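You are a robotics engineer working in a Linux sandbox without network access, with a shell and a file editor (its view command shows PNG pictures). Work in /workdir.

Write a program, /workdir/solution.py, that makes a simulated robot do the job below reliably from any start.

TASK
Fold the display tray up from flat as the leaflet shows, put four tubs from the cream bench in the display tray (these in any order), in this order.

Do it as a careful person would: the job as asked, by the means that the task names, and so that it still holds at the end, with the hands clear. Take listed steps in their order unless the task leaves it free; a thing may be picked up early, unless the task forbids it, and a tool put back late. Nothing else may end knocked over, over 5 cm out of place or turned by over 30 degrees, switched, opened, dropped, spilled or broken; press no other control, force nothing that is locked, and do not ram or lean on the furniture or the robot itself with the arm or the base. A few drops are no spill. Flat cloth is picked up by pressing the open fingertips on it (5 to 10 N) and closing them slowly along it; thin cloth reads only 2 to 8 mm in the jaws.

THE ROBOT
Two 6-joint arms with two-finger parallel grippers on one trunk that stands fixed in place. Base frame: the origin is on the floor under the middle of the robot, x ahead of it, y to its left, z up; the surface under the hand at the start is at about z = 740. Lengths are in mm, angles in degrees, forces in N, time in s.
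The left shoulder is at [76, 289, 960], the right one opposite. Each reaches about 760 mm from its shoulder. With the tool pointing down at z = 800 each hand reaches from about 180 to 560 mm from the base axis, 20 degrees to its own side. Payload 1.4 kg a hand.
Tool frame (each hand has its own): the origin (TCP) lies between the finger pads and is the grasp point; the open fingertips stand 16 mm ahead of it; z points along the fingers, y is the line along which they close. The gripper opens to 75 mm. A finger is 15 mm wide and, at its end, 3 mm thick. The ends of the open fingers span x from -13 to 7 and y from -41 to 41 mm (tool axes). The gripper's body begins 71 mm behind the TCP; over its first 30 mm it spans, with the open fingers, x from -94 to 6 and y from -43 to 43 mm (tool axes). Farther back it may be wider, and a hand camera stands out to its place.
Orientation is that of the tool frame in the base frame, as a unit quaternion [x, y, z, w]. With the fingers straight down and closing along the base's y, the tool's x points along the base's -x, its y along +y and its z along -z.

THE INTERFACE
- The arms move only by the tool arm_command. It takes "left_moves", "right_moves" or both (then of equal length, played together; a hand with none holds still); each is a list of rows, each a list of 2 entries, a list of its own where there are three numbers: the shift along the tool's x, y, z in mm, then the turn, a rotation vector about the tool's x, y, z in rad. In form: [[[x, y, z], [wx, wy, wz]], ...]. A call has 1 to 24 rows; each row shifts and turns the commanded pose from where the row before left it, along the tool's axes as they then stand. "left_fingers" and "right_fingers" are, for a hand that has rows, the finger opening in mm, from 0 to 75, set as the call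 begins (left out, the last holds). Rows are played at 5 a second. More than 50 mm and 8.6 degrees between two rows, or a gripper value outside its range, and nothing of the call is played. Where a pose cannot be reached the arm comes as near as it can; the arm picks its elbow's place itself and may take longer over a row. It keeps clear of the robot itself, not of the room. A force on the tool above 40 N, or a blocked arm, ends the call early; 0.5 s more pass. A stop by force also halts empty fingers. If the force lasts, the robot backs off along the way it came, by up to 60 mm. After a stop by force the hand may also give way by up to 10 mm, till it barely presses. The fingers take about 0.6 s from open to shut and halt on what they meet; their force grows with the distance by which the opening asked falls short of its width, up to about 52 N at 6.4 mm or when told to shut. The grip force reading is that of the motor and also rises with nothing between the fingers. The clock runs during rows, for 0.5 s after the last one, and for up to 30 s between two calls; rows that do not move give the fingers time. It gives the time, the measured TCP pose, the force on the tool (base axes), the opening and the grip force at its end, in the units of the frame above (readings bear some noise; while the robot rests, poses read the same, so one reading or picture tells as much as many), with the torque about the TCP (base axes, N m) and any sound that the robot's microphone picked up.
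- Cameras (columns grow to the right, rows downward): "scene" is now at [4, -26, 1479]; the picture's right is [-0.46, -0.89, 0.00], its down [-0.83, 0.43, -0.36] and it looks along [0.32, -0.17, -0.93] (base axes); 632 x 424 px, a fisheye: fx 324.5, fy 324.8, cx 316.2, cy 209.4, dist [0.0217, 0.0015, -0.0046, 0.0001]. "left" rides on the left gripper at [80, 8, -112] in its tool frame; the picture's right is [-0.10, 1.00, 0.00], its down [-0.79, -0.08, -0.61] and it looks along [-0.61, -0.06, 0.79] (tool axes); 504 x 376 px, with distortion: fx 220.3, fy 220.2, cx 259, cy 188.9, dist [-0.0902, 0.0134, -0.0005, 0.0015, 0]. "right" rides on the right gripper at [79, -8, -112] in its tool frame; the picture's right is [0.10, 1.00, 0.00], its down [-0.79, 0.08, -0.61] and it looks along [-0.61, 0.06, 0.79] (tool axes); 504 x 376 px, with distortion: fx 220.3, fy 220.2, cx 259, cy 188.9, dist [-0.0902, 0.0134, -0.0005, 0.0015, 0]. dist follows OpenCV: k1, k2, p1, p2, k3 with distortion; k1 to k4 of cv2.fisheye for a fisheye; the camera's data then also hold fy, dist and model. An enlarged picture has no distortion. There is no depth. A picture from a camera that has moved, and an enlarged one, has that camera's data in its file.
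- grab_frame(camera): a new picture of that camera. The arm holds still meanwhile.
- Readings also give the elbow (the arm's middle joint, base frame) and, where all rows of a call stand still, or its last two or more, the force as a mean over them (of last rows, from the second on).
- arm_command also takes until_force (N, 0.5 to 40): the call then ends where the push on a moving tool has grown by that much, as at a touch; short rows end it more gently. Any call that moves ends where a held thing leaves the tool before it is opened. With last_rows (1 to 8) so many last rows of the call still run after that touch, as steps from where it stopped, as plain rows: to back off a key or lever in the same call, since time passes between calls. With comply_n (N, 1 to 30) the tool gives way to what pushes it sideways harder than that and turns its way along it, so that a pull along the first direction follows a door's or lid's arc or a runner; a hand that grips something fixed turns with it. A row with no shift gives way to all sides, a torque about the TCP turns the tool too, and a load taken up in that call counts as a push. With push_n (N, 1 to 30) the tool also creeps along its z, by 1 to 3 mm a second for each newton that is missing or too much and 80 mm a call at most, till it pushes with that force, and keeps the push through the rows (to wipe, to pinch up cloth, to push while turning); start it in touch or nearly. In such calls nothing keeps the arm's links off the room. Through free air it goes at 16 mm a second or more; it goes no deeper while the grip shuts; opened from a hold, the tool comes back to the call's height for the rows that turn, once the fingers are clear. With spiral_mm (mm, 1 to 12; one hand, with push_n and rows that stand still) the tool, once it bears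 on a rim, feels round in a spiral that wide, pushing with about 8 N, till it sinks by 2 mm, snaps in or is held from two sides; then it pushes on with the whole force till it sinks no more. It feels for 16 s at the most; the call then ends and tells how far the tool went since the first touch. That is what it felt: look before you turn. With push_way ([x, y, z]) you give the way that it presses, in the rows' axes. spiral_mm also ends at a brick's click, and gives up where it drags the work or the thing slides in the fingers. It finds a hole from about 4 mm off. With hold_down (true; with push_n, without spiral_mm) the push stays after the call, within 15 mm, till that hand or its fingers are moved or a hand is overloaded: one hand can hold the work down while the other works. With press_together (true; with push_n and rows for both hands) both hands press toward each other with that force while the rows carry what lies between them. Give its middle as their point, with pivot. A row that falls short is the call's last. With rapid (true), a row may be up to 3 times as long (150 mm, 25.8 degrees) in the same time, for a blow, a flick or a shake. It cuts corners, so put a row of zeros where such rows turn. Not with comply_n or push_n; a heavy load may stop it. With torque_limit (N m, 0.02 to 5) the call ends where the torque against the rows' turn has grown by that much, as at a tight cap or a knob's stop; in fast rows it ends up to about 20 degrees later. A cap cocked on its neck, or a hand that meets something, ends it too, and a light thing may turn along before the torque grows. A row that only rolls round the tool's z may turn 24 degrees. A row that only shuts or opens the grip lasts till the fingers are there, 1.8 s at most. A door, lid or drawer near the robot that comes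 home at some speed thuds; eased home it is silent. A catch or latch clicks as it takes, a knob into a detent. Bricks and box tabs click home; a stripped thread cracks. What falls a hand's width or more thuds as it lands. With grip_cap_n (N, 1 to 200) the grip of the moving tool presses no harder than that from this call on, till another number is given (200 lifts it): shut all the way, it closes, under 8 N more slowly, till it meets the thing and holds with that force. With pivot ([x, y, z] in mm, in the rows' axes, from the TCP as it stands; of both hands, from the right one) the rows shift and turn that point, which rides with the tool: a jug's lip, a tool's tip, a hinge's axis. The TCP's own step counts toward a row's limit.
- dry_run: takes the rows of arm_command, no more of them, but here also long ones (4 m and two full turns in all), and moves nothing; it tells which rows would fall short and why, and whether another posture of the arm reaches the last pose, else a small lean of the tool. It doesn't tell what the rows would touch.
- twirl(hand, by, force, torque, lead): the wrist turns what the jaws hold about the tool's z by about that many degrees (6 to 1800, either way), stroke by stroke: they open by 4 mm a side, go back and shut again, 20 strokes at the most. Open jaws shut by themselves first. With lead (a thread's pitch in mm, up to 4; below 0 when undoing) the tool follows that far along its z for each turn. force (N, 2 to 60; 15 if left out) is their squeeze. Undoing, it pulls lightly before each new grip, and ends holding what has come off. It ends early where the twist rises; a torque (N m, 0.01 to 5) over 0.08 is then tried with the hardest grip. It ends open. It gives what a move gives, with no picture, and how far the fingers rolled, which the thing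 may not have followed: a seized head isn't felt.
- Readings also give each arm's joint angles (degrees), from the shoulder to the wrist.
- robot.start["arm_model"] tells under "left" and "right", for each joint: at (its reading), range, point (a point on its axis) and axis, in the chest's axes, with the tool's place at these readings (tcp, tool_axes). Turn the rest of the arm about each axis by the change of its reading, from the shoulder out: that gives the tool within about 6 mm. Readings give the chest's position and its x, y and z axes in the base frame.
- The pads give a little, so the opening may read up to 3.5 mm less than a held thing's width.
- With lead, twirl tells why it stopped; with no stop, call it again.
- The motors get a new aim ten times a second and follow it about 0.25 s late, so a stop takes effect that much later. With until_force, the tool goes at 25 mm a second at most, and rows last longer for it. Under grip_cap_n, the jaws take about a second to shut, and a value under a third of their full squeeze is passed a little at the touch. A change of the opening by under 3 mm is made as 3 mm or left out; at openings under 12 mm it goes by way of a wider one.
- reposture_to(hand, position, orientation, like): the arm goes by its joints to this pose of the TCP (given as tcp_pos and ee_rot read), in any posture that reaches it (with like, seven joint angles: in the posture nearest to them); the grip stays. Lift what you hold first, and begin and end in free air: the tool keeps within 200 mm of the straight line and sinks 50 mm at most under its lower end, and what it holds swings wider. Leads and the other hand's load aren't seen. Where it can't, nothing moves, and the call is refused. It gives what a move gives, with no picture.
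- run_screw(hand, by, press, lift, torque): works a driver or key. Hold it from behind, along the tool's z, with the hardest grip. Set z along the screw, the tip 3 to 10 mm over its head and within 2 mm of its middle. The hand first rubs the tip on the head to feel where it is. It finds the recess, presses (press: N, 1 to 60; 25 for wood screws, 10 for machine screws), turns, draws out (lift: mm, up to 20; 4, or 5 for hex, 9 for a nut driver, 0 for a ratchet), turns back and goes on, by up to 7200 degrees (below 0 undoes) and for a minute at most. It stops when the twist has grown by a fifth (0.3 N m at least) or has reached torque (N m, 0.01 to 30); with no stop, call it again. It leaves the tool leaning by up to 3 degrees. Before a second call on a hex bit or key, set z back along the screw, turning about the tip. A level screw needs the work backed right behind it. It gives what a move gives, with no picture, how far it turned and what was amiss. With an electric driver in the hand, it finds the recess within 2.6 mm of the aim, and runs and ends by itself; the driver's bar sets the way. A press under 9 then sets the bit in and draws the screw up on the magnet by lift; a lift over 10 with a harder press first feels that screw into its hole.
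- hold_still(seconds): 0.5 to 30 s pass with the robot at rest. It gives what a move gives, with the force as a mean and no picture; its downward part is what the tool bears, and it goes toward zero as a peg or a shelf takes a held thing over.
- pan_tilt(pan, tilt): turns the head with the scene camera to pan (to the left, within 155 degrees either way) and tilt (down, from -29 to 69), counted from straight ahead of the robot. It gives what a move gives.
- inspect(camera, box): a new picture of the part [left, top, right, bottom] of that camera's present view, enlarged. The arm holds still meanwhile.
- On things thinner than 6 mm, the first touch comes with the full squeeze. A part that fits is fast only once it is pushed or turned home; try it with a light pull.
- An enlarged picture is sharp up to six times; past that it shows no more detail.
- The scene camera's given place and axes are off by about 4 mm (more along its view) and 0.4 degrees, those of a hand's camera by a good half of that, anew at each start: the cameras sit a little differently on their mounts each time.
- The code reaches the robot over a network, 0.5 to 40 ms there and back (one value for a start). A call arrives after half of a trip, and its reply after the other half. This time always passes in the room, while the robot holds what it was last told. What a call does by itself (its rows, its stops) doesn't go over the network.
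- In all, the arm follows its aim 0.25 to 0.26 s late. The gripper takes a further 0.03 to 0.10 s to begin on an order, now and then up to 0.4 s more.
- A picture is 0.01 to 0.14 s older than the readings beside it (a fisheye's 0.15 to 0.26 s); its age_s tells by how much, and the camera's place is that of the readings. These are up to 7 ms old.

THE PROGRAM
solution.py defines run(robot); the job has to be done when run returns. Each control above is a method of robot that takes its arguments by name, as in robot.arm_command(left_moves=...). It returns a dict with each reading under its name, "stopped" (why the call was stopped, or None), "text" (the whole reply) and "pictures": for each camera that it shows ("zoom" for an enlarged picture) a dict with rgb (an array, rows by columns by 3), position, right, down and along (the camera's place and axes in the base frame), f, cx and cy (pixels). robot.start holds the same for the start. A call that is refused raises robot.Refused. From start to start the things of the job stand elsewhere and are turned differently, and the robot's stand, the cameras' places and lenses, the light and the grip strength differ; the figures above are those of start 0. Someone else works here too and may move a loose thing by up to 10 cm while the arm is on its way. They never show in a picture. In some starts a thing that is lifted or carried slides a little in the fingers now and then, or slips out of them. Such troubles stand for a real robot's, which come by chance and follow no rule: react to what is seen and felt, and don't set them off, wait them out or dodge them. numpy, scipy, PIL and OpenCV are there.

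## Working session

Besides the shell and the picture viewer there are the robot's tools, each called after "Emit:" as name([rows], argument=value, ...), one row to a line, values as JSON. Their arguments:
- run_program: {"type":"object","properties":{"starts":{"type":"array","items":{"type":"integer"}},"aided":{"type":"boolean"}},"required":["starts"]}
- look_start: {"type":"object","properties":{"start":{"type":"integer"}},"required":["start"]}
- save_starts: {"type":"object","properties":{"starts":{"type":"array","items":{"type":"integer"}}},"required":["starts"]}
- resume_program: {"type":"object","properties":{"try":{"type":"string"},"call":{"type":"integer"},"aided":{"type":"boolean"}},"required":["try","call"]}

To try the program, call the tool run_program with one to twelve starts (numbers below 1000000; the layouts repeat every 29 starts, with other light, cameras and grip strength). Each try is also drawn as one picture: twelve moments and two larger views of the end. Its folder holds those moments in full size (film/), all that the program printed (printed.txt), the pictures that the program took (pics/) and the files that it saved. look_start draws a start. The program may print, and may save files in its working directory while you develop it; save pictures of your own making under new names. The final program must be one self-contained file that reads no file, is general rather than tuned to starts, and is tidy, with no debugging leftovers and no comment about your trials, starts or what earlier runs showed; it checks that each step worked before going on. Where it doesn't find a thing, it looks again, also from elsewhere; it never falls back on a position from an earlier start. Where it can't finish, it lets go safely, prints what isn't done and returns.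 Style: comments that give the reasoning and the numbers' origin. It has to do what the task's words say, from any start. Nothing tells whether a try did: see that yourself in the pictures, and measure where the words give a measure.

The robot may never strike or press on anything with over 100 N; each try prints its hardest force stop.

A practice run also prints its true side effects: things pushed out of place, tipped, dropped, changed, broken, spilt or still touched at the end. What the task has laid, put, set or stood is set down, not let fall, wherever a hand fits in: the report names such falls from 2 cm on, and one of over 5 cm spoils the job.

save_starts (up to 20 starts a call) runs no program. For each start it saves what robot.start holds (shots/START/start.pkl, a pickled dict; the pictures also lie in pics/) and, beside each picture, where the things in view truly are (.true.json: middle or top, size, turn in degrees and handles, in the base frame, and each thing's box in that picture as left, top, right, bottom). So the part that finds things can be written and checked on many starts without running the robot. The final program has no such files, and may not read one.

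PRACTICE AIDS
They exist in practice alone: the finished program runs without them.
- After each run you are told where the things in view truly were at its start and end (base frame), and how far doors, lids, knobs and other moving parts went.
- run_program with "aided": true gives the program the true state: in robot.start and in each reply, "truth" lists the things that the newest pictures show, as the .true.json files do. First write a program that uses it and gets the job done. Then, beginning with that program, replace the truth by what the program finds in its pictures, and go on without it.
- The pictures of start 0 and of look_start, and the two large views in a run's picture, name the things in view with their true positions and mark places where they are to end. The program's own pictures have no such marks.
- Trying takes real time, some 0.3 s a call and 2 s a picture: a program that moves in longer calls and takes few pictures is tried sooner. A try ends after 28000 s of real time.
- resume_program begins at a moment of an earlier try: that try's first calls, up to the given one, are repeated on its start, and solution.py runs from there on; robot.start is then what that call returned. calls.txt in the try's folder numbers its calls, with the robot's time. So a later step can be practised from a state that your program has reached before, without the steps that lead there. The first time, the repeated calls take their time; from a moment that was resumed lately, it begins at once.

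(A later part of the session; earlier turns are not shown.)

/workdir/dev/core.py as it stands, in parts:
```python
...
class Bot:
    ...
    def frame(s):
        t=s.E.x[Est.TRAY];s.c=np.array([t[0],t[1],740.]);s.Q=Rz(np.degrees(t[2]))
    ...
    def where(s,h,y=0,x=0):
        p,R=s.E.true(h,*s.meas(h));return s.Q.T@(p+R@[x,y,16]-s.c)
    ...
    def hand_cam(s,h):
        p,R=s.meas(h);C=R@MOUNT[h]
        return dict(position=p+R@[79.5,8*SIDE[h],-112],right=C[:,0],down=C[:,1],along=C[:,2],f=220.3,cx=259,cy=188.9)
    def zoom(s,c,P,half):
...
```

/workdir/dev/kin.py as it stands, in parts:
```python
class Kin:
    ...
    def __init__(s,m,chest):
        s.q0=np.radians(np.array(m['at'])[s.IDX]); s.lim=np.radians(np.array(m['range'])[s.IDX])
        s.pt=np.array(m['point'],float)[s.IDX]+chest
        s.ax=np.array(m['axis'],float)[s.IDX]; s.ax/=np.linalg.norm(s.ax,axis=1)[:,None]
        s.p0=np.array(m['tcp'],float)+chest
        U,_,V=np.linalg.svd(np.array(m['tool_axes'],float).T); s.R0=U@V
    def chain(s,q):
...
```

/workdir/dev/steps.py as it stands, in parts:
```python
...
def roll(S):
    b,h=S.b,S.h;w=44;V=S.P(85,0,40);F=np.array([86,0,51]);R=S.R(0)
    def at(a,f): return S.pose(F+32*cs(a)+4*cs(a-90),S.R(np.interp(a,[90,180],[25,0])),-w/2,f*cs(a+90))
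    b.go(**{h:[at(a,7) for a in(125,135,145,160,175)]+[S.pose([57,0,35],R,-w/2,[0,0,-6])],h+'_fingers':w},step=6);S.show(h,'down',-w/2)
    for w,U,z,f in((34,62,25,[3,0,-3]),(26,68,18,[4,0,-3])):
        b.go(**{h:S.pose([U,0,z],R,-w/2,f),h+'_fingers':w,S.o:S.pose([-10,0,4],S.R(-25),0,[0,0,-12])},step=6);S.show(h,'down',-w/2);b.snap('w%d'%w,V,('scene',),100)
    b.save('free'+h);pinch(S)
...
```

```bash
mkdir -p /workdir/fin && cd /workdir/fin && cat > a_base.py <<'EOF'
"""Fold the display tray up from its flat blank, then stand the four tubs in it.

A crease in this card springs back by 70 degrees or so, so every panel that has to stay up
on its own is first folded far past upright. One hand always pins the base while the other
folds, and both work best on the sides of the tray that face left and right. Hence the plan:

  1. find the blank, and calibrate the arms and cameras against its outline;
  2. stand the tubs aside, out of the way of the blank and the hands;
  3. slide the blank round until its long walls face left and right;
  4. fold up each long wall and fold in its two ears;
  5. swivel the tray by a quarter turn;
  6. raise each end wall, roll it over the ears and press its tabs into their slots;
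  7. stand the tubs in the tray, two by two.

After every step the robot looks at the bench and picks the next step from what it sees, so a
step that missed, or a thing that was moved, is simply dealt with again.
Lengths are in mm, forces in N, and angles in degrees unless they are joint or hinge states.
"""
from collections import Counter, namedtuple

import cv2
import numpy as np
from scipy.ndimage import map_coordinates
from scipy.spatial.transform import Rotation

BENCH = 740.0
HANDS = ("right", "left")
SIDE = {"left": 1, "right": -1}
OTHER = {"left": "right", "right": "left"}
UP = np.array([0.0, 0.0, 1.0])
DOWN = np.diag([-1.0, 1.0, -1.0])  # fingers down, closing along y, camera toward the robot
TIP = 16.0                         # the fingertips stand this far ahead of the TCP


class Interrupted(Exception):
    """A step cannot go on as planned; the robot backs off and looks again."""


class Unfinished(Exception):
    """The job cannot be finished."""


# ---------------------------------------------------------------- geometry

def rot(vector):
    return cv2.Rodrigues(np.array(vector, float))[0]


def rotvec(R):
    return Rotation.from_matrix(R).as_rotvec()


def rot_x(degrees):
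    return rot([np.radians(degrees), 0, 0])


def rot_y(degrees):
    return rot([0, np.radians(degrees), 0])


def rot_z(degrees):
    return rot([0, 0, np.radians(degrees)])


def norm(v):
    return np.linalg.norm(v, axis=-1)


def unit(v):
    return np.asarray(v, float) / max(norm(v), 1e-9)


def heading(v):
    return np.degrees(np.arctan2(v[1], v[0]))


def wrap(angle, period):
    return (angle + period / 2) % period - period / 2


def degrees_between(A, B):
    return np.degrees(norm(rotvec(A.T @ B)))


def on_bench(xy, height=0.0):
    """The point or points at this height over the bench."""
    xy = np.asarray(xy, float)
    return np.concatenate([xy, np.full(xy.shape[:-1] + (1,), BENCH + height)], -1)


def grid(centre, half, step):
    a = np.arange(-half, half + 1e-6, step)
    return np.stack(np.meshgrid(a, a), -1).reshape(-1, 2) + centre


def distance_to_segment(points, a, b):
    share = np.clip((points - a) @ (b - a) / max(norm(b - a) ** 2, 1e-9), 0, 1)
    return norm(points - a - np.multiply.outer(share, b - a))


def carried_to(offset):
    """Maps a small motion (shift, turn) of one point of a body to that of a point nearby."""
    T = np.eye(6)
    T[:3, 3:] = -np.cross(offset, np.eye(3)).T
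    return T


class Arm:
    """Kinematics of one arm: a turret, three parallel pitch joints and a two-axis wrist."""

    JOINTS = [0, 1, 3, 4, 5, 6]  # the third joint of the model is fixed
    BODY = 205.0                 # a wrist nearer than this to its turret meets the trunk

    def __init__(self, model, chest):
        self.q0 = np.radians(np.array(model["at"])[self.JOINTS])
        self.limits = np.radians(np.array(model["range"])[self.JOINTS])
        self.points = np.array(model["point"], float)[self.JOINTS] + chest
        self.axes = np.array([unit(a) for a in np.array(model["axis"])[self.JOINTS]])
        self.p0 = np.array(model["tcp"], float) + chest
        U, _, V = np.linalg.svd(np.array(model["tool_axes"], float).T)
        self.R0 = U @ V
        self.turret = self.points[0, :2]
        # The last two axes meet in the wrist point, which moves in the plane of the pitch joints.
        along = np.linalg.lstsq(np.c_[self.axes[4], -self.axes[5]],
                                self.points[5] - self.points[4], rcond=None)[0][0]
        wrist = self.points[4] + along * self.axes[4]
        self.wrist = self.R0.T @ (wrist - self.p0)
        radial = np.cross(self.axes[1], UP)
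        self.azimuth = np.arctan2(radial[1], radial[0])
        plane = [complex((p[:2] - self.turret) @ radial[:2], p[2])
                 for p in (*self.points[1:4], wrist)]
        self.shoulder, self.links = plane[0], np.diff(plane)
        self.pointing = complex(self.R0[:, 2] @ radial, self.R0[2, 2])

    def chain(self, q):
        """The tool's pose, and a point on and the direction of each joint's axis."""
        R, t, points, axes = np.eye(3), np.zeros(3), [], []
        for axis, point, turn in zip(self.axes, self.points, q - self.q0):
            points.append(R @ point + t)
            axes.append(R @ axis)
            R = R @ rot(axis * turn)
            t = points[-1] - R @ point
        return R @ self.p0 + t, R @ self.R0, np.array(points), np.array(axes)

    def pose(self, q):
        return self.chain(q)[:2]

    def jacobian(self, q):
        p, _, points, axes = self.chain(q)
        return np.vstack([np.cross(axes, p - points).T, axes.T])

    def gravity(self, q):
        """Torque (N m) on each joint from rough link masses; only its pattern matters."""
        p, R, points, axes = self.chain(q)
        masses = [(1, 1.4, points[1:3].mean(0)), (2, 1.0, points[2:4].mean(0)),
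                  (3, 0.45, points[3:5].mean(0)), (4, 0.4, p + R @ [-44, 0, -160]),
                  (5, 0.7, p + R @ [-35, 0, -95])]
        torque = np.zeros(6)
        for link, mass, centre in masses:
            moments = np.cross(centre - points, -9.81e-3 * mass * UP)
            torque[:link + 1] += (moments * axes).sum(1)[:link + 1]
        return torque

    def solve(self, p, R):
        """Elbow-up joint angles for a pose, or None beyond the reach."""
        wrist = p + R @ self.wrist
        out = wrist[:2] - self.turret
        azimuth = np.arctan2(out[1], out[0])
        turn = complex(R[:2, 2] @ unit(out), R[2, 2]) / self.pointing
        turn /= max(abs(turn), 1e-9)
        span = complex(norm(out), wrist[2]) - self.links[2] * turn - self.shoulder
        a, b, c = abs(self.links[0]), abs(self.links[1]), abs(span)
        if not abs(a - b) + 20 < c < a + b:
            return None
        upper = a * np.exp(1j * (np.angle(span) + np.arccos((a * a + c * c - b * b) / (2 * a * c))))
        pitch = -np.angle([upper / self.links[0], (span - upper) / self.links[1], turn])
        rest = (rot(UP * (azimuth - self.azimuth)) @ rot(self.axes[1] * pitch[2])).T @ R

        def about(axis, v, w):
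            return np.arctan2(axis @ np.cross(v, w), v @ w - (axis @ v) * (axis @ w))

        fifth = about(self.axes[4], self.R0[:, 2], rest[:, 2])
        sixth = about(self.axes[5], self.R0[:, 0], rot(-self.axes[4] * fifth) @ rest[:, 0])
        q = self.q0 + [(azimuth - self.azimuth) * np.sign(self.axes[0, 2]),
                       *np.diff(pitch, prepend=0), fifth, sixth]
        middle = self.limits.mean(1)
        return middle + wrap(q - middle, 2 * np.pi)

    def slack(self, p, R):
        """Degrees left to the nearest joint limit; 3 mm to the trunk count as one degree."""
        q = self.solve(p, R)
        if q is None:
            return -99.0
        joints = np.degrees(np.minimum(q - self.limits[:, 0], self.limits[:, 1] - q)).min()
        return min(joints, (norm((p + R @ self.wrist)[:2] - self.turret) - self.BODY) / 3)


# ---------------------------------------------------------------- pictures

# Axes (right, down, along) and place of each hand's camera in its tool frame.
MOUNT = {h: np.c_[unit([-0.1 * g, 0.995, 0]), unit([-0.786, -0.08 * g, -0.613]),
                  unit([-0.61, -0.063 * g, 0.79])] for h, g in SIDE.items()}
MOUNT_PLACE = {h: np.array([79.5, 8.0 * g, -112.0]) for h, g in SIDE.items()}


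def project(pic, points):
    """Base-frame points to pixels, for pinhole, radially distorted and fisheye cameras."""
    d = np.asarray(points, float) - pic["position"]
    z = np.maximum(d @ pic["along"], 1e-3)
    x, y = d @ pic["right"] / z, d @ pic["down"] / z
    r2 = x * x + y * y
    if pic.get("model") == "fisheye":
        r = np.sqrt(r2) + 1e-12
        t = np.arctan(r)
        scale = t * np.polyval([*pic["dist"][::-1], 1], t * t) / r
        x, y = x * scale, y * scale
    elif pic.get("model") == "radial":
        k1, k2, p1, p2, k3 = pic["dist"]
        scale = 1 + r2 * (k1 + r2 * (k2 + r2 * k3))
        x, y = (x * scale + 2 * p1 * x * y + p2 * (r2 + 2 * x * x),
                y * scale + p1 * (r2 + 2 * y * y) + 2 * p2 * x * y)
    return np.stack([x * pic["f"] + pic["cx"], y * pic.get("fy", pic["f"]) + pic["cy"]], -1)


def in_view(pic, points):
    """Within 60 degrees of the camera's axis, where its lens model holds."""
    d = points - pic["position"]
    return d @ pic["along"] > 0.5 * norm(d)


def sample(image, pixels, outside=0.0, order=1):
    return map_coordinates(image, [pixels[..., 1], pixels[..., 0]], order=order, cval=outside)


def displaced(pic, error):
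    """The picture with its camera shifted and turned by this error."""
    R = rot(error[3:])
    return {**pic, "position": pic["position"] + error[:3],
            **{axis: R @ pic[axis] for axis in ("right", "down", "along")}}


def tealness(rgb):
    """Above 0.1 on the card's faces; near or below 0 on its cut edges, the bench and the arms."""
    f = cv2.GaussianBlur(rgb.astype("f4"), (0, 0), 0.7)
    return ((f[..., 1] + f[..., 2]) / 2 - f[..., 0]) / (f.sum(-1) + 30)


def orangeness(rgb):
    """1 on a tub's orange, 0 on the cream bench and the tan edges of the card."""
    f = cv2.GaussianBlur(rgb.astype("f4"), (0, 0), 0.6)
    return np.clip(((f[..., 0] - f[..., 1]) / (f.sum(-1) + 30) - 0.09) / 0.1, 0, 1)


class TopView:
    """The scene picture laid on the bench's plane, x down the rows and y along them."""

    CELL = 4.0
    CORNER = np.array([40.0, -640.0])
    SHAPE = (225, 320)  # 900 by 1280 mm: all that the hands can reach

    def __init__(self, pic):
        self.eye = pic["position"]
        self.places = np.moveaxis(np.indices(self.SHAPE), 0, -1) * self.CELL + self.CORNER
        pixels = project(pic, on_bench(self.places)).astype("f4")
        self.rgb = cv2.remap(pic["rgb"], pixels[..., 0], pixels[..., 1], cv2.INTER_LINEAR)
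        self.teal = tealness(self.rgb) > 0.09

    def cells(self, xy):
        return (np.asarray(xy) - self.CORNER)[..., ::-1] / self.CELL

    def cover(self, bodies):
        """The cells that these convex bodies hide from the camera."""
        mask = np.zeros(self.SHAPE, "u1")
        for points in bodies:
            d = points - self.eye
            shadow = self.eye[:2] + d[:, :2] * (BENCH - self.eye[2]) / d[:, 2:]
            fill_hull(mask, self.cells(shadow))
        return mask


def fill_hull(mask, pixels):
    cv2.fillConvexPoly(mask, cv2.convexHull(np.round(pixels * 8).astype("i4")), 1, shift=3)


def disc(radius):
    return cv2.getStructuringElement(cv2.MORPH_ELLIPSE, (2 * radius + 1,) * 2)


class BenchMap:
    """How far each place is from the bench's edge, and from the leaflet that stands on it."""

    def __init__(self, view, blank):
        self.view = view
        rgb = cv2.GaussianBlur(view.rgb.astype("f4"), (0, 0), 1)
        things = cv2.dilate(blank | (orangeness(view.rgb) > 0.3), disc(4)) > 0
        # Most of a ring round the blank is bench. Shade and the lens darken it by up to a
        # quarter but keep its hue; the floor is darker still and the walls differ in hue.
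        ring = (cv2.dilate(blank, disc(20)) > 0) & ~things
        ratio = rgb / np.median(rgb[ring], axis=0)
        level = ratio.mean(-1)
        alike = (level > 0.74) & (np.ptp(ratio, axis=-1) < 0.13 * level)
        alike = cv2.morphologyEx(alike.astype("u1"), cv2.MORPH_OPEN, disc(3))
        labels = cv2.connectedComponents(alike | things)[1]
        own = labels == np.bincount(labels[blank > 0]).argmax()
        # The bench is convex, which cuts off a part of the blank that overhangs its edge.
        hull = np.zeros_like(alike)
        fill_hull(hull, np.argwhere(own & (alike > 0))[:, ::-1])
        bench = hull & cv2.morphologyEx(own.astype("u1"), cv2.MORPH_CLOSE, disc(6))
        # The leaflet shows by its teal drawings, which have a margin of 30 mm round them.
        drawings = cv2.morphologyEx((view.teal & ~things).astype("u1"), cv2.MORPH_OPEN, disc(3))
        drawings[view.places[..., 0] < view.places[blank > 0, 0].mean()] = 0
        leaflet = np.zeros_like(alike)
        if drawings.any():
            fill_hull(leaflet, np.argwhere(drawings)[:, ::-1])
        self.leaflet = np.minimum(self.depth(1 - leaflet), 1000) - 30
        bench |= hull & (self.leaflet < 30)
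        self.edge = self.depth(bench) - self.depth(1 - bench)

    def depth(self, mask):
        return cv2.distanceTransform(mask, cv2.DIST_L2, 5) * self.view.CELL

    def to_edge(self, xy):
        return sample(self.edge, self.view.cells(xy), -100)

    def to_leaflet(self, xy):
        return sample(self.leaflet, self.view.cells(xy), -100)


# ---------------------------------------------------------------- the tubs

TUB_RADIUS, TUB_HEIGHT = 24.5, 80.0


def tub_rings(pic, orange, places):
    """A function that gives the orange share of a ring round an upright tub at each place.

    The ring's angles count from the tub's far side, as seen from the camera."""
    away = places - pic["position"][:2]
    azimuth = np.arctan2(away[:, 1], away[:, 0])[:, None]

    def ring(radius, height, angles):
        a = azimuth + np.radians(angles)
        points = on_bench(places[:, None] + radius * np.stack([np.cos(a), np.sin(a)], -1), height)
        # What lies outside the picture speaks neither for nor against a tub.
        return np.where(in_view(pic, points), sample(orange, project(pic, points), 0.3), 0.3).mean(1)

    return ring


def tub_fit(pic, orange, places, margin):
    """Near 1 where orange ends at the lid's far rim and at the near side of the foot."""
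    ring = tub_rings(pic, orange, places)
    far, near = np.arange(-90, 91, 15), np.arange(120, 241, 15)
    lid = ring(TUB_RADIUS - margin, TUB_HEIGHT, far) - ring(TUB_RADIUS + margin, TUB_HEIGHT, far)
    foot = ring(TUB_RADIUS - margin, 14, near) - ring(TUB_RADIUS + margin, 0, near)
    inside = np.minimum(ring(TUB_RADIUS / 2, TUB_HEIGHT, np.arange(0, 360, 45)),
                        ring(TUB_RADIUS - margin, TUB_HEIGHT, near))
    return 0.55 * lid + 0.25 * foot + 0.2 * inside


def find_tubs(pic, centre, half):
    """Places of the upright tubs within a square."""
    orange = orangeness(pic["rgb"])
    places = grid(centre, half, 4)
    places = places[sample(orange, project(pic, on_bench(places, TUB_HEIGHT))) > 0.2]
    fit = tub_fit(pic, orange, places, 4.5) if len(places) else np.zeros(1)
    tubs = []
    while fit.max() > 0.55:
        rough = places[fit.argmax()]
        near = grid(rough, 5, 0.5)
        fine = tub_fit(pic, orange, near, 2.5)
        tubs.append(np.average(near, axis=0, weights=np.maximum(fine - fine.max() + 0.03, 0)))
        fit[norm(places - rough) < 42] = 0
    return tubs


# ---------------------------------------------------------------- the blank

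# The tray's frame has X along the long walls, Y across them, and its origin under the base's
# middle. Sizes are those of the blank's outline and creases as the cameras show them.
CARD = 3.0
WALL_CREASE, EAR_CREASE, END_CREASE = 81.5, 85.0, 88.3
WALL = 48.0    # height of every wall
FLAP = 100.7   # outer wall, top strip and inner wall together
Panel = namedtuple("Panel", "parent pivot axis outline")


def lay_out_panels():
    def box(x0, x1, y0, y1):
        return [(x0, -y0), (x1, -y1), (x1, y1), (x0, y0)]

    panels = {"base": Panel(None, None, None, box(-END_CREASE, END_CREASE, *[WALL_CREASE] * 2))}
    wall = [(-85.3, WALL_CREASE), (85.3, WALL_CREASE), (85.3, 129.5), (-85.3, 129.5)]
    ear = [(85, 84), (158, 84), (162.2, 88), (162.2, 112), (137, 124.2), (85, 127.6)]
    for sy in (-1, 1):
        panels["wall", sy] = Panel("base", (0, WALL_CREASE * sy, CARD / 2), (sy, 0, 0),
                                   np.multiply(wall, (1, sy)))
        for sx in (-1, 1):
            panels["ear", sy, sx] = Panel(("wall", sy), (EAR_CREASE * sx, 0, CARD / 2), (0, -sx, 0),
                                          np.multiply(ear, (sx, sy)))
    for sx in (-1, 1):
        parent = "base"
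        for name, *size in (("outer", END_CREASE, 136.3, 82.8, 82.8),
                            ("top", 136.3, 143.1, 78.6, 78.6), ("inner", 143.1, 189, 78.6, 76.1)):
            panels[name, sx] = Panel(parent, (size[0] * sx, 0, CARD / 2), (0, -sx, 0),
                                     np.multiply(box(*size), (sx, 1)))
            parent = (name, sx)
    return panels


def outline_samples(outline):
    """Points every 5 mm round a panel, and the outline's direction there; the tabs are left out."""
    corners = np.c_[outline, np.zeros(len(outline))]
    points, tangents = [], []
    for a, b in zip(corners, np.roll(corners, -1, 0)):
        count = int(norm(b - a) / 5)
        for i in range(count):
            p = a + (b - a) * (i + 0.5) / count
            if not (abs(p[0]) > 188 and 24 < abs(p[1]) < 62):
                points.append(p)
                tangents.append(unit(b - a))
    return np.array(points), np.array(tangents)


PANELS = lay_out_panels()
HINGES = list(PANELS)[1:]
SAMPLES = {name: outline_samples(panel.outline) for name, panel in PANELS.items()}


def panel_frames(state):
    """Pose of each panel for a tray state: x, y, yaw and the hinge angles, in radians."""
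    frames = {"base": (rot(UP * state[2]), on_bench(state[:2]))}
    for name, angle in zip(HINGES, state[3:]):
        panel = PANELS[name]
        R, t = frames[panel.parent]
        M = rot(np.multiply(panel.axis, angle))
        frames[name] = (R @ M, R @ (panel.pivot - M @ panel.pivot) + t)
    return frames


def panel_edges(state):
    """For each panel, its outline on the lower face and on the upper face, and the direction."""
    edges = []
    for name, (R, t) in panel_frames(state).items():
        points, tangents = SAMPLES[name]
        lower = points @ R.T + t
        edges.append(np.array([lower, lower + CARD * R[:, 2], tangents @ R.T]))
    return edges


def panel_bodies(state):
    return [np.vstack(edge[:2]) for edge in panel_edges(state)]


def normals(pic, points, tangents):
    """Unit normals of the outline in the picture, and the pixels per mm along it."""
    d = project(pic, points + tangents) - project(pic, points)
    scale = norm(d) + 1e-9
    return np.c_[d[:, 1], -d[:, 0]] / scale[:, None], scale


def silhouette(pic, state):
    """The outline samples on the tray's silhouette: face, index, pixel and outward normal."""
    mask = np.zeros(pic["rgb"].shape[:2], "u1")
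    for body in panel_bodies(state):
        body = body[in_view(pic, body)]
        if len(body) > 2:
            fill_hull(mask, project(pic, body))
    lower, upper, tangents = np.concatenate(panel_edges(state), axis=1)
    a, b = project(pic, lower), project(pic, upper)
    across, scale = normals(pic, lower, tangents)
    usable = in_view(pic, lower) & (scale > 0.25 * pic["f"] / norm(lower - pic["position"]))
    parts = []
    for normal in (across, -across):
        face = (((b - a) * normal).sum(1) > 0).astype(int)
        pixels = np.where(face[:, None], b, a)
        free = [sample(mask, pixels + k * normal, 1, order=0) == 0 for k in (2, 5)]
        keep = np.flatnonzero(usable & free[0] & free[1])
        parts.append((face[keep], keep, pixels[keep], normal[keep]))
    return [np.concatenate(pair) for pair in zip(*parts)]


def find_edges(red, teal, pixels, normal, reach):
    """Along each normal, the steepest rise in red that has teal before it and none after."""
    steps = np.arange(-reach - 4, reach + 4.01, 0.5)
    line = pixels[:, None] + steps[:, None] * normal[:, None]
    r, t = sample(red, line, np.nan), sample(teal, line, np.nan)
    steps = steps[8:-8]
    rise = np.nan_to_num(r[:, 10:-6] - r[:, 6:-10])
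    valid = (t[:, :-16] > 0.07) & (t[:, 16:] < 0.04) & (r[:, 16:] > r[:, :-16] + 25)
    score = np.where(valid, rise, 0) * (1 - 0.5 * np.abs(steps) / reach)
    i, j = np.arange(len(pixels)), score.argmax(1).clip(1, len(steps) - 2)
    a, b, c = rise[i, j - 1], rise[i, j], rise[i, j + 1]
    peak = steps[j] + 0.5 * np.clip(0.5 * (a - c) / np.minimum(a - 2 * b + c, -1e-6), -1, 1)
    return pixels + normal * peak[:, None], score[i, j] > 10


def cut_edge_fit(pic, teal, state, name):
    """How well the tan top edge of a wall or an ear shows where this state puts it (0 to 1)."""
    points, tangents = SAMPLES[name]
    top = np.abs(points[:, 1]) > 113
    top &= np.abs(points[:, 0]) > 100 if name[0] == "ear" else np.abs(points[:, 0]) < 80
    R, t = panel_frames(state)[name]
    points = (points[top] + UP * CARD / 2) @ R.T + t
    step = normals(pic, points, tangents[top] @ R.T)[0]
    step *= (pic["f"] / norm(points - pic["position"]))[:, None]
    pixels = project(pic, points)
    on, beside = ([sample(teal, pixels + mm * step, 0.05) for mm in offsets]
                  for offsets in ((-1, 0, 1), (-4.5, 4.5)))
    return np.mean((np.min(on, 0) < 0.06) & (np.max(beside, 0) > 0.09))


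def find_fingertips(pic, expected):
    """Pixels of the two dark fingertips, which point up the picture, or None."""
    grey = cv2.GaussianBlur(pic["rgb"][..., 1].astype("f4"), (0, 0), 0.8)
    mm = pic["f"] / 150  # the tips are 150 mm from the camera
    tips = []
    for u, v in expected:
        x0, y0 = max(int(u - 9 * mm), 0), max(int(v - 9 * mm), 0)
        patch = grey[y0:int(v + 14 * mm), x0:int(u + 9 * mm)]
        ground = np.percentile(patch[:int(3 * mm)], 20)
        finger = np.percentile(patch[-int(4 * mm):], 15)
        if ground < finger + 35:
            return None
        _, labels, stats, _ = cv2.connectedComponentsWithStats(
            (patch < (ground + finger) / 2).astype("u1"))
        rows, columns = np.nonzero(labels == 1 + stats[1:, cv2.CC_STAT_AREA].argmax())
        if rows.min() < 2:
            return None
        tips.append([x0 + columns[rows < rows.min() + 1.5 * mm].mean(), y0 + rows.min() - 0.5])
    return np.array(tips)


class Belief:
    """One Kalman filter over the errors of the arms and cameras and the state of the tray.

    The hands truly lie several degrees off their readings, which is over 10 mm at the
    fingertips, and a 3 mm edge has to be met. So each arm has, in this order: six joint
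    offsets, six joint sags per N m, its base's error and its camera's error."""

    ARM = {"left": np.arange(0, 24), "right": np.arange(24, 48)}
    SCENE, TRAY = np.arange(48, 54), np.arange(54, 69)
    PLAY = np.arange(69, 75)  # what the model leaves out: new for each picture
    SIZE = 75

    def __init__(self, arms):
        self.arms = arms
        rad = np.radians
        arm = np.r_[rad([1, 2, 2, 2.5, 1, 2.5]), rad([0.01, 0.15, 0.15, 0.5, 0.5, 0.3]),
                    2, 2, 2, rad([0.4] * 3), 1.5, 1.5, 3, rad([0.25] * 3)]
        spread = np.r_[arm, arm, 3, 3, 5, rad([0.4] * 3), 50, 50, 0.3, [1e-4] * 12, [1] * 6]
        self.x, self.P = np.zeros(self.SIZE), np.diag(spread ** 2)

    @property
    def tray(self):
        return self.x[self.TRAY]

    @property
    def centre(self):
        return self.tray[:2]

    @property
    def yaw(self):
        return np.degrees(self.tray[2])

    def hinge(self, *name):
        return np.degrees(self.tray[3 + HINGES.index(name)])

    def reset(self, index, value, spread):
        self.P[index, :] = self.P[:, index] = 0
        self.P[index, index] = np.square(spread)
        self.x[index] = value

    def set_pose(self, centre, yaw, spread):
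        """Forgets the tray's pose; a spread in mm stands for 0.4 degrees per mm as well."""
        self.reset(self.TRAY[:3], [*centre, np.radians(yaw)], [spread, spread, spread * 0.007])

    def set_hinge(self, name, degrees, spread=3):
        self.reset(self.TRAY[3 + HINGES.index(name)], np.radians(degrees), np.radians(spread))

    def hand_map(self, hand, p, R):
        """The matrix that turns the state into the hand's error (shift, turn) at this reading."""
        arm, A = self.arms[hand], np.zeros((6, self.SIZE))
        q = arm.solve(p, R)
        if q is not None:
            J = arm.jacobian(q)
            A[:, self.ARM[hand][:18]] = np.c_[J, J * arm.gravity(q), carried_to(p - arm.points[0])]
        return A

    def true_pose(self, hand, p, R):
        error = self.hand_map(hand, p, R) @ self.x
        return p + error[:3], rot(error[3:]) @ R

    def reading_for(self, hand, p, R):
        """What the hand has to read in order to be truly at this pose."""
        reading = (p, R)
        for _ in range(2):
            error = self.hand_map(hand, *reading) @ self.x
            reading = (p - error[:3], rot(-error[3:]) @ R)
        return reading

    def camera_map(self, pic, hand=None, reading=None):
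        """The matrix that turns the state into the error of the scene camera or a hand's."""
        if hand is None:
            return np.eye(self.SIZE)[self.SCENE]
        self.reset(self.PLAY, 0, np.r_[[0.6] * 3, np.radians([0.25] * 3)])
        A = self.hand_map(hand, *reading)
        A[:, self.PLAY] = np.eye(6)
        A = carried_to(pic["position"] - reading[0]) @ A
        A[:, self.ARM[hand][18:]] = np.kron(np.eye(2), reading[1] @ MOUNT[hand])
        return A

    def corrected(self, pic, hand=None, reading=None):
        return displaced(pic, self.camera_map(pic, hand, reading) @ self.x)

    def see_fingertips(self, pic, hand, reading, opening):
        """Ties the hand's camera to its own fingertips (at x = 6 in the tool's frame)."""
        p, R = reading
        tips = np.array([p + R @ [6, g * (opening / 2 + 1.2), TIP] for g in (1, -1)])
        index, axes = self.ARM[hand][18:], np.kron(np.eye(2), R @ MOUNT[hand])

        def pixels(error):
            return project(displaced(pic, axes @ error), tips).ravel()

        expected = pixels(self.x[index])
        seen = find_fingertips(pic, expected.reshape(2, 2))
        if seen is None:
            return False
        J = np.zeros((4, self.SIZE))
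        J[:, index] = np.array([pixels(self.x[index] + d) - expected
                                for d in np.eye(6) * 1e-4]).T / 1e-4
        noise = np.eye(4) * (0.12 * pic["f"] / 150) ** 2
        gain = self.P @ J.T @ np.linalg.inv(J @ self.P @ J.T + noise)
        self.x = self.x + gain @ (seen.ravel() - expected)
        self.P = self.P - gain @ J @ self.P
        return True

    def see_tray(self, pic, hand=None, reading=None):
        """Fits the silhouette, coarse to fine. A fit that is poor or far-fetched is refused."""
        M = np.vstack([self.camera_map(pic, hand, reading), np.eye(self.SIZE)[self.TRAY]])
        prior, C = M @ self.x, M @ self.P @ M.T
        firmness, z = np.linalg.inv(C), prior
        red = cv2.GaussianBlur(pic["rgb"][..., 0].astype("f4"), (0, 0), 0.6)
        teal = tealness(pic["rgb"])
        mm = pic["f"] / (220 if hand else 900)  # pixels per mm at the usual distance
        for reach in (24, 24, 12, 6, 3, 3) if hand else (16, 12, 6, 3, 3):
            face, index, pixels, normal = silhouette(displaced(pic, z[:6]), z[6:])
            if len(index) < 20:
                return False
            edge, found = find_edges(red, teal, pixels, normal, max(reach * mm, 3))

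            def misfit(z):
                points = np.concatenate(panel_edges(z[6:]), axis=1)[face, index]
                return ((project(displaced(pic, z[:6]), points) - edge) * normal).sum(1)[found]

            r = misfit(z)
            J = np.zeros((len(r), len(z)))
            for j in np.flatnonzero(np.diag(C) > 4e-8):
                J[:, j] = (misfit(z + np.eye(len(z))[j] * 1e-4) - r) / 1e-4
            scale, dz = max(reach / 6, 0.6) * mm, np.zeros(len(z))
            for _ in range(5):
                # Cauchy weights shed what the hands hide; three neighbours count as one sample.
                weight = 1 / (3 * (scale ** 2 + (r + J @ dz) ** 2))
                H = (J.T * weight) @ J
                dz = -np.linalg.solve(H + firmness, (J.T * weight) @ r + firmness @ (z - prior))
            z, r = z + dz, r + J @ dz
        self.quality = (np.abs(r) < 1.5 * mm).sum() / len(index), (z - prior) @ firmness @ (z - prior)
        if self.quality[0] < 0.3 or self.quality[1] > 80:
            return False
        gain = self.P @ M.T @ firmness
        self.x = self.x + gain @ (z - prior)
        P = self.P - gain @ (C - np.linalg.inv(H + firmness)) @ gain.T
        self.P = (P + P.T) / 2
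        return True

    def search_tray(self, view):
        """Slides the tray's shape over the whole top view at every yaw, and takes the best."""
        evidence = np.where(view.teal, 1, -1).astype("f4")
        pad = 60  # cells: half the blank's diagonal and the walls' parallax
        evidence = cv2.copyMakeBorder(evidence, *[pad] * 4, cv2.BORDER_CONSTANT, value=-1)
        best = (0, None, None)
        column, row = np.round(view.cells(self.centre)).astype(int)
        for yaw in self.yaw + np.arange(-90, 90, 4):
            mask = view.cover(panel_bodies(np.r_[self.centre, np.radians(yaw), self.tray[3:]]))
            shape = np.pad(mask, pad)[row:row + 2 * pad + 1, column:column + 2 * pad + 1]
            fit = cv2.matchTemplate(evidence, shape.astype("f4"), cv2.TM_CCORR) / shape.sum()
            if fit.max() > best[0]:
                best = (fit.max(), view.places[np.unravel_index(fit.argmax(), fit.shape)], yaw)
        if best[1] is not None:
            self.set_pose(best[1], best[2], 12)
        return best[1] is not None

    def measure_hinge(self, pic, name, angles):
        """Takes for a wall or an ear the angle at which its top edge shows best."""
        pic, teal = self.corrected(pic), tealness(pic["rgb"])
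        state, fits = self.tray, []
        for angle in angles:
            state[3 + HINGES.index(name)] = np.radians(angle)
            fits.append(cut_edge_fit(pic, teal, state, name))
        fits = np.array(fits)
        if fits.max() < 0.5:
            return False
        best = (np.abs(angles - angles[fits.argmax()]) < 10) & (fits > fits.max() - 0.15)
        self.set_hinge(name, angles[best].mean(), 2)
        return True
EOF
```

```text
(no output)
```

```bash
cd /workdir; ls -la . fin dev; wc -l fin/* dev/*.py
```

```text
.:
total 5036
drwxr-xr-x  8 agent agent    4096 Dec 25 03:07 .
drwxr-xr-x 22 root  root     4096 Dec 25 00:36 ..
-rw-r--r--  1 agent agent   45788 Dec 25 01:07 cal24.pkl
-rw-r--r--  1 agent agent   45788 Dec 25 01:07 cal27.pkl
-rw-r--r--  1 agent agent  549294 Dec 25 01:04 calfit.pkl
drwxr-xr-x  2 agent agent    4096 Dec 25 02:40 dev
-rw-r--r--  1 agent agent   51642 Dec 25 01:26 dryD.pkl
drwxr-xr-x  2 agent agent    4096 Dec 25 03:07 fin
-rw-r--r--  1 agent agent    1444 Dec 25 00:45 geo.py
-rw-r--r--  1 agent agent     101 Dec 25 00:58 last.sh
-rw-r--r--  1 agent agent 1156843 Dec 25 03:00 m.png
-rw-r--r--  1 agent agent 2411038 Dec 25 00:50 m2.png
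-rw-r--r--  1 agent agent     593 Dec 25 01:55 mk.py
-rw-r--r--  1 agent agent      74 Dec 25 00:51 mk.sh
drwxr-xr-x  2 agent agent    4096 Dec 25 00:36 pics
drwxr-xr-x 47 agent agent    4096 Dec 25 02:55 runs
drwxr-xr-x 31 agent agent    4096 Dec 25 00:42 shots
-rw-r--r--  1 agent agent  814616 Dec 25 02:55 solution.py
drwxr-xr-x  3 agent agent    4096 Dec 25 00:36 start0
-rw-r--r--  1 agent agent     707 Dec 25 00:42 summ.py
-rw-r--r--  1 agent agent     850 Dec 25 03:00 t.py

dev:
total 136
drwxr-xr-x 2 agent agent 4096 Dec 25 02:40 .
drwxr-xr-x 8 agent agent 4096 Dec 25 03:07 ..
-rw-r--r-- 1 agent agent  938 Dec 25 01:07 cam.py
-rw-r--r-- 1 agent agent 9841 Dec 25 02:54 core.py
-rw-r--r-- 1 agent agent 1073 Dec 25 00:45 e1.py
-rw-r--r-- 1 agent agent  175 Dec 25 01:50 e10.py
-rw-r--r-- 1 agent agent  252 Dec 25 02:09 e11.py
-rw-r--r-- 1 agent agent  924 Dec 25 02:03 e12.py
-rw-r--r-- 1 agent agent  536 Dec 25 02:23 e13.py
-rw-r--r-- 1 agent agent   92 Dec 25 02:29 e14.py
-rw-r--r-- 1 agent agent  475 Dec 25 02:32 e15.py
-rw-r--r-- 1 agent agent  587 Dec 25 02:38 e16.py
-rw-r--r-- 1 agent agent  474 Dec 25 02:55 e17.py
-rw-r--r-- 1 agent agent  848 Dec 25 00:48 e2.py
-rw-r--r-- 1 agent agent 1175 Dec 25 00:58 e3.py
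-rw-r--r-- 1 agent agent  976 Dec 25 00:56 e4.py
-rw-r--r-- 1 agent agent 1460 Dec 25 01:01 e5.py
-rw-r--r-- 1 agent agent 1103 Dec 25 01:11 e6.py
-rw-r--r-- 1 agent agent 1024 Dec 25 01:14 e7.py
-rw-r--r-- 1 agent agent  851 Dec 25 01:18 e8.py
-rw-r--r-- 1 agent agent 1360 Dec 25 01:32 e9.py
-rw-r--r-- 1 agent agent 7268 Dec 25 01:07 est.py
-rw-r--r-- 1 agent agent 2616 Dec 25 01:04 flat.py
-rw-r--r-- 1 agent agent 2972 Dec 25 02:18 kin.py
-rw-r--r-- 1 agent agent  420 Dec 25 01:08 lib0.py
-rw-r--r-- 1 agent agent 5510 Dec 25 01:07 lib1.py
-rw-r--r-- 1 agent agent 7109 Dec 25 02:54 steps.py
-rw-r--r-- 1 agent agent 5267 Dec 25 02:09 tubs.py

fin:
total 40
drwxr-xr-x 2 agent agent  4096 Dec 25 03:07 .
drwxr-xr-x 8 agent agent  4096 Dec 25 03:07 ..
-rw-r--r-- 1 agent agent 30640 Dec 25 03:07 a_base.py
  705 fin/a_base.py
   17 dev/cam.py
  165 dev/core.py
   21 dev/e1.py
    5 dev/e10.py
    5 dev/e11.py
   19 dev/e12.py
    9 dev/e13.py
    3 dev/e14.py
    7 dev/e15.py
    9 dev/e16.py
    7 dev/e17.py
   18 dev/e2.py
   21 dev/e3.py
   18 dev/e4.py
   22 dev/e5.py
   23 dev/e6.py
   19 dev/e7.py
   18 dev/e8.py
   23 dev/e9.py
  130 dev/est.py
   43 dev/flat.py
   55 dev/kin.py
    9 dev/lib0.py
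   93 dev/lib1.py
  103 dev/steps.py
   82 dev/tubs.py
 1649 total
```

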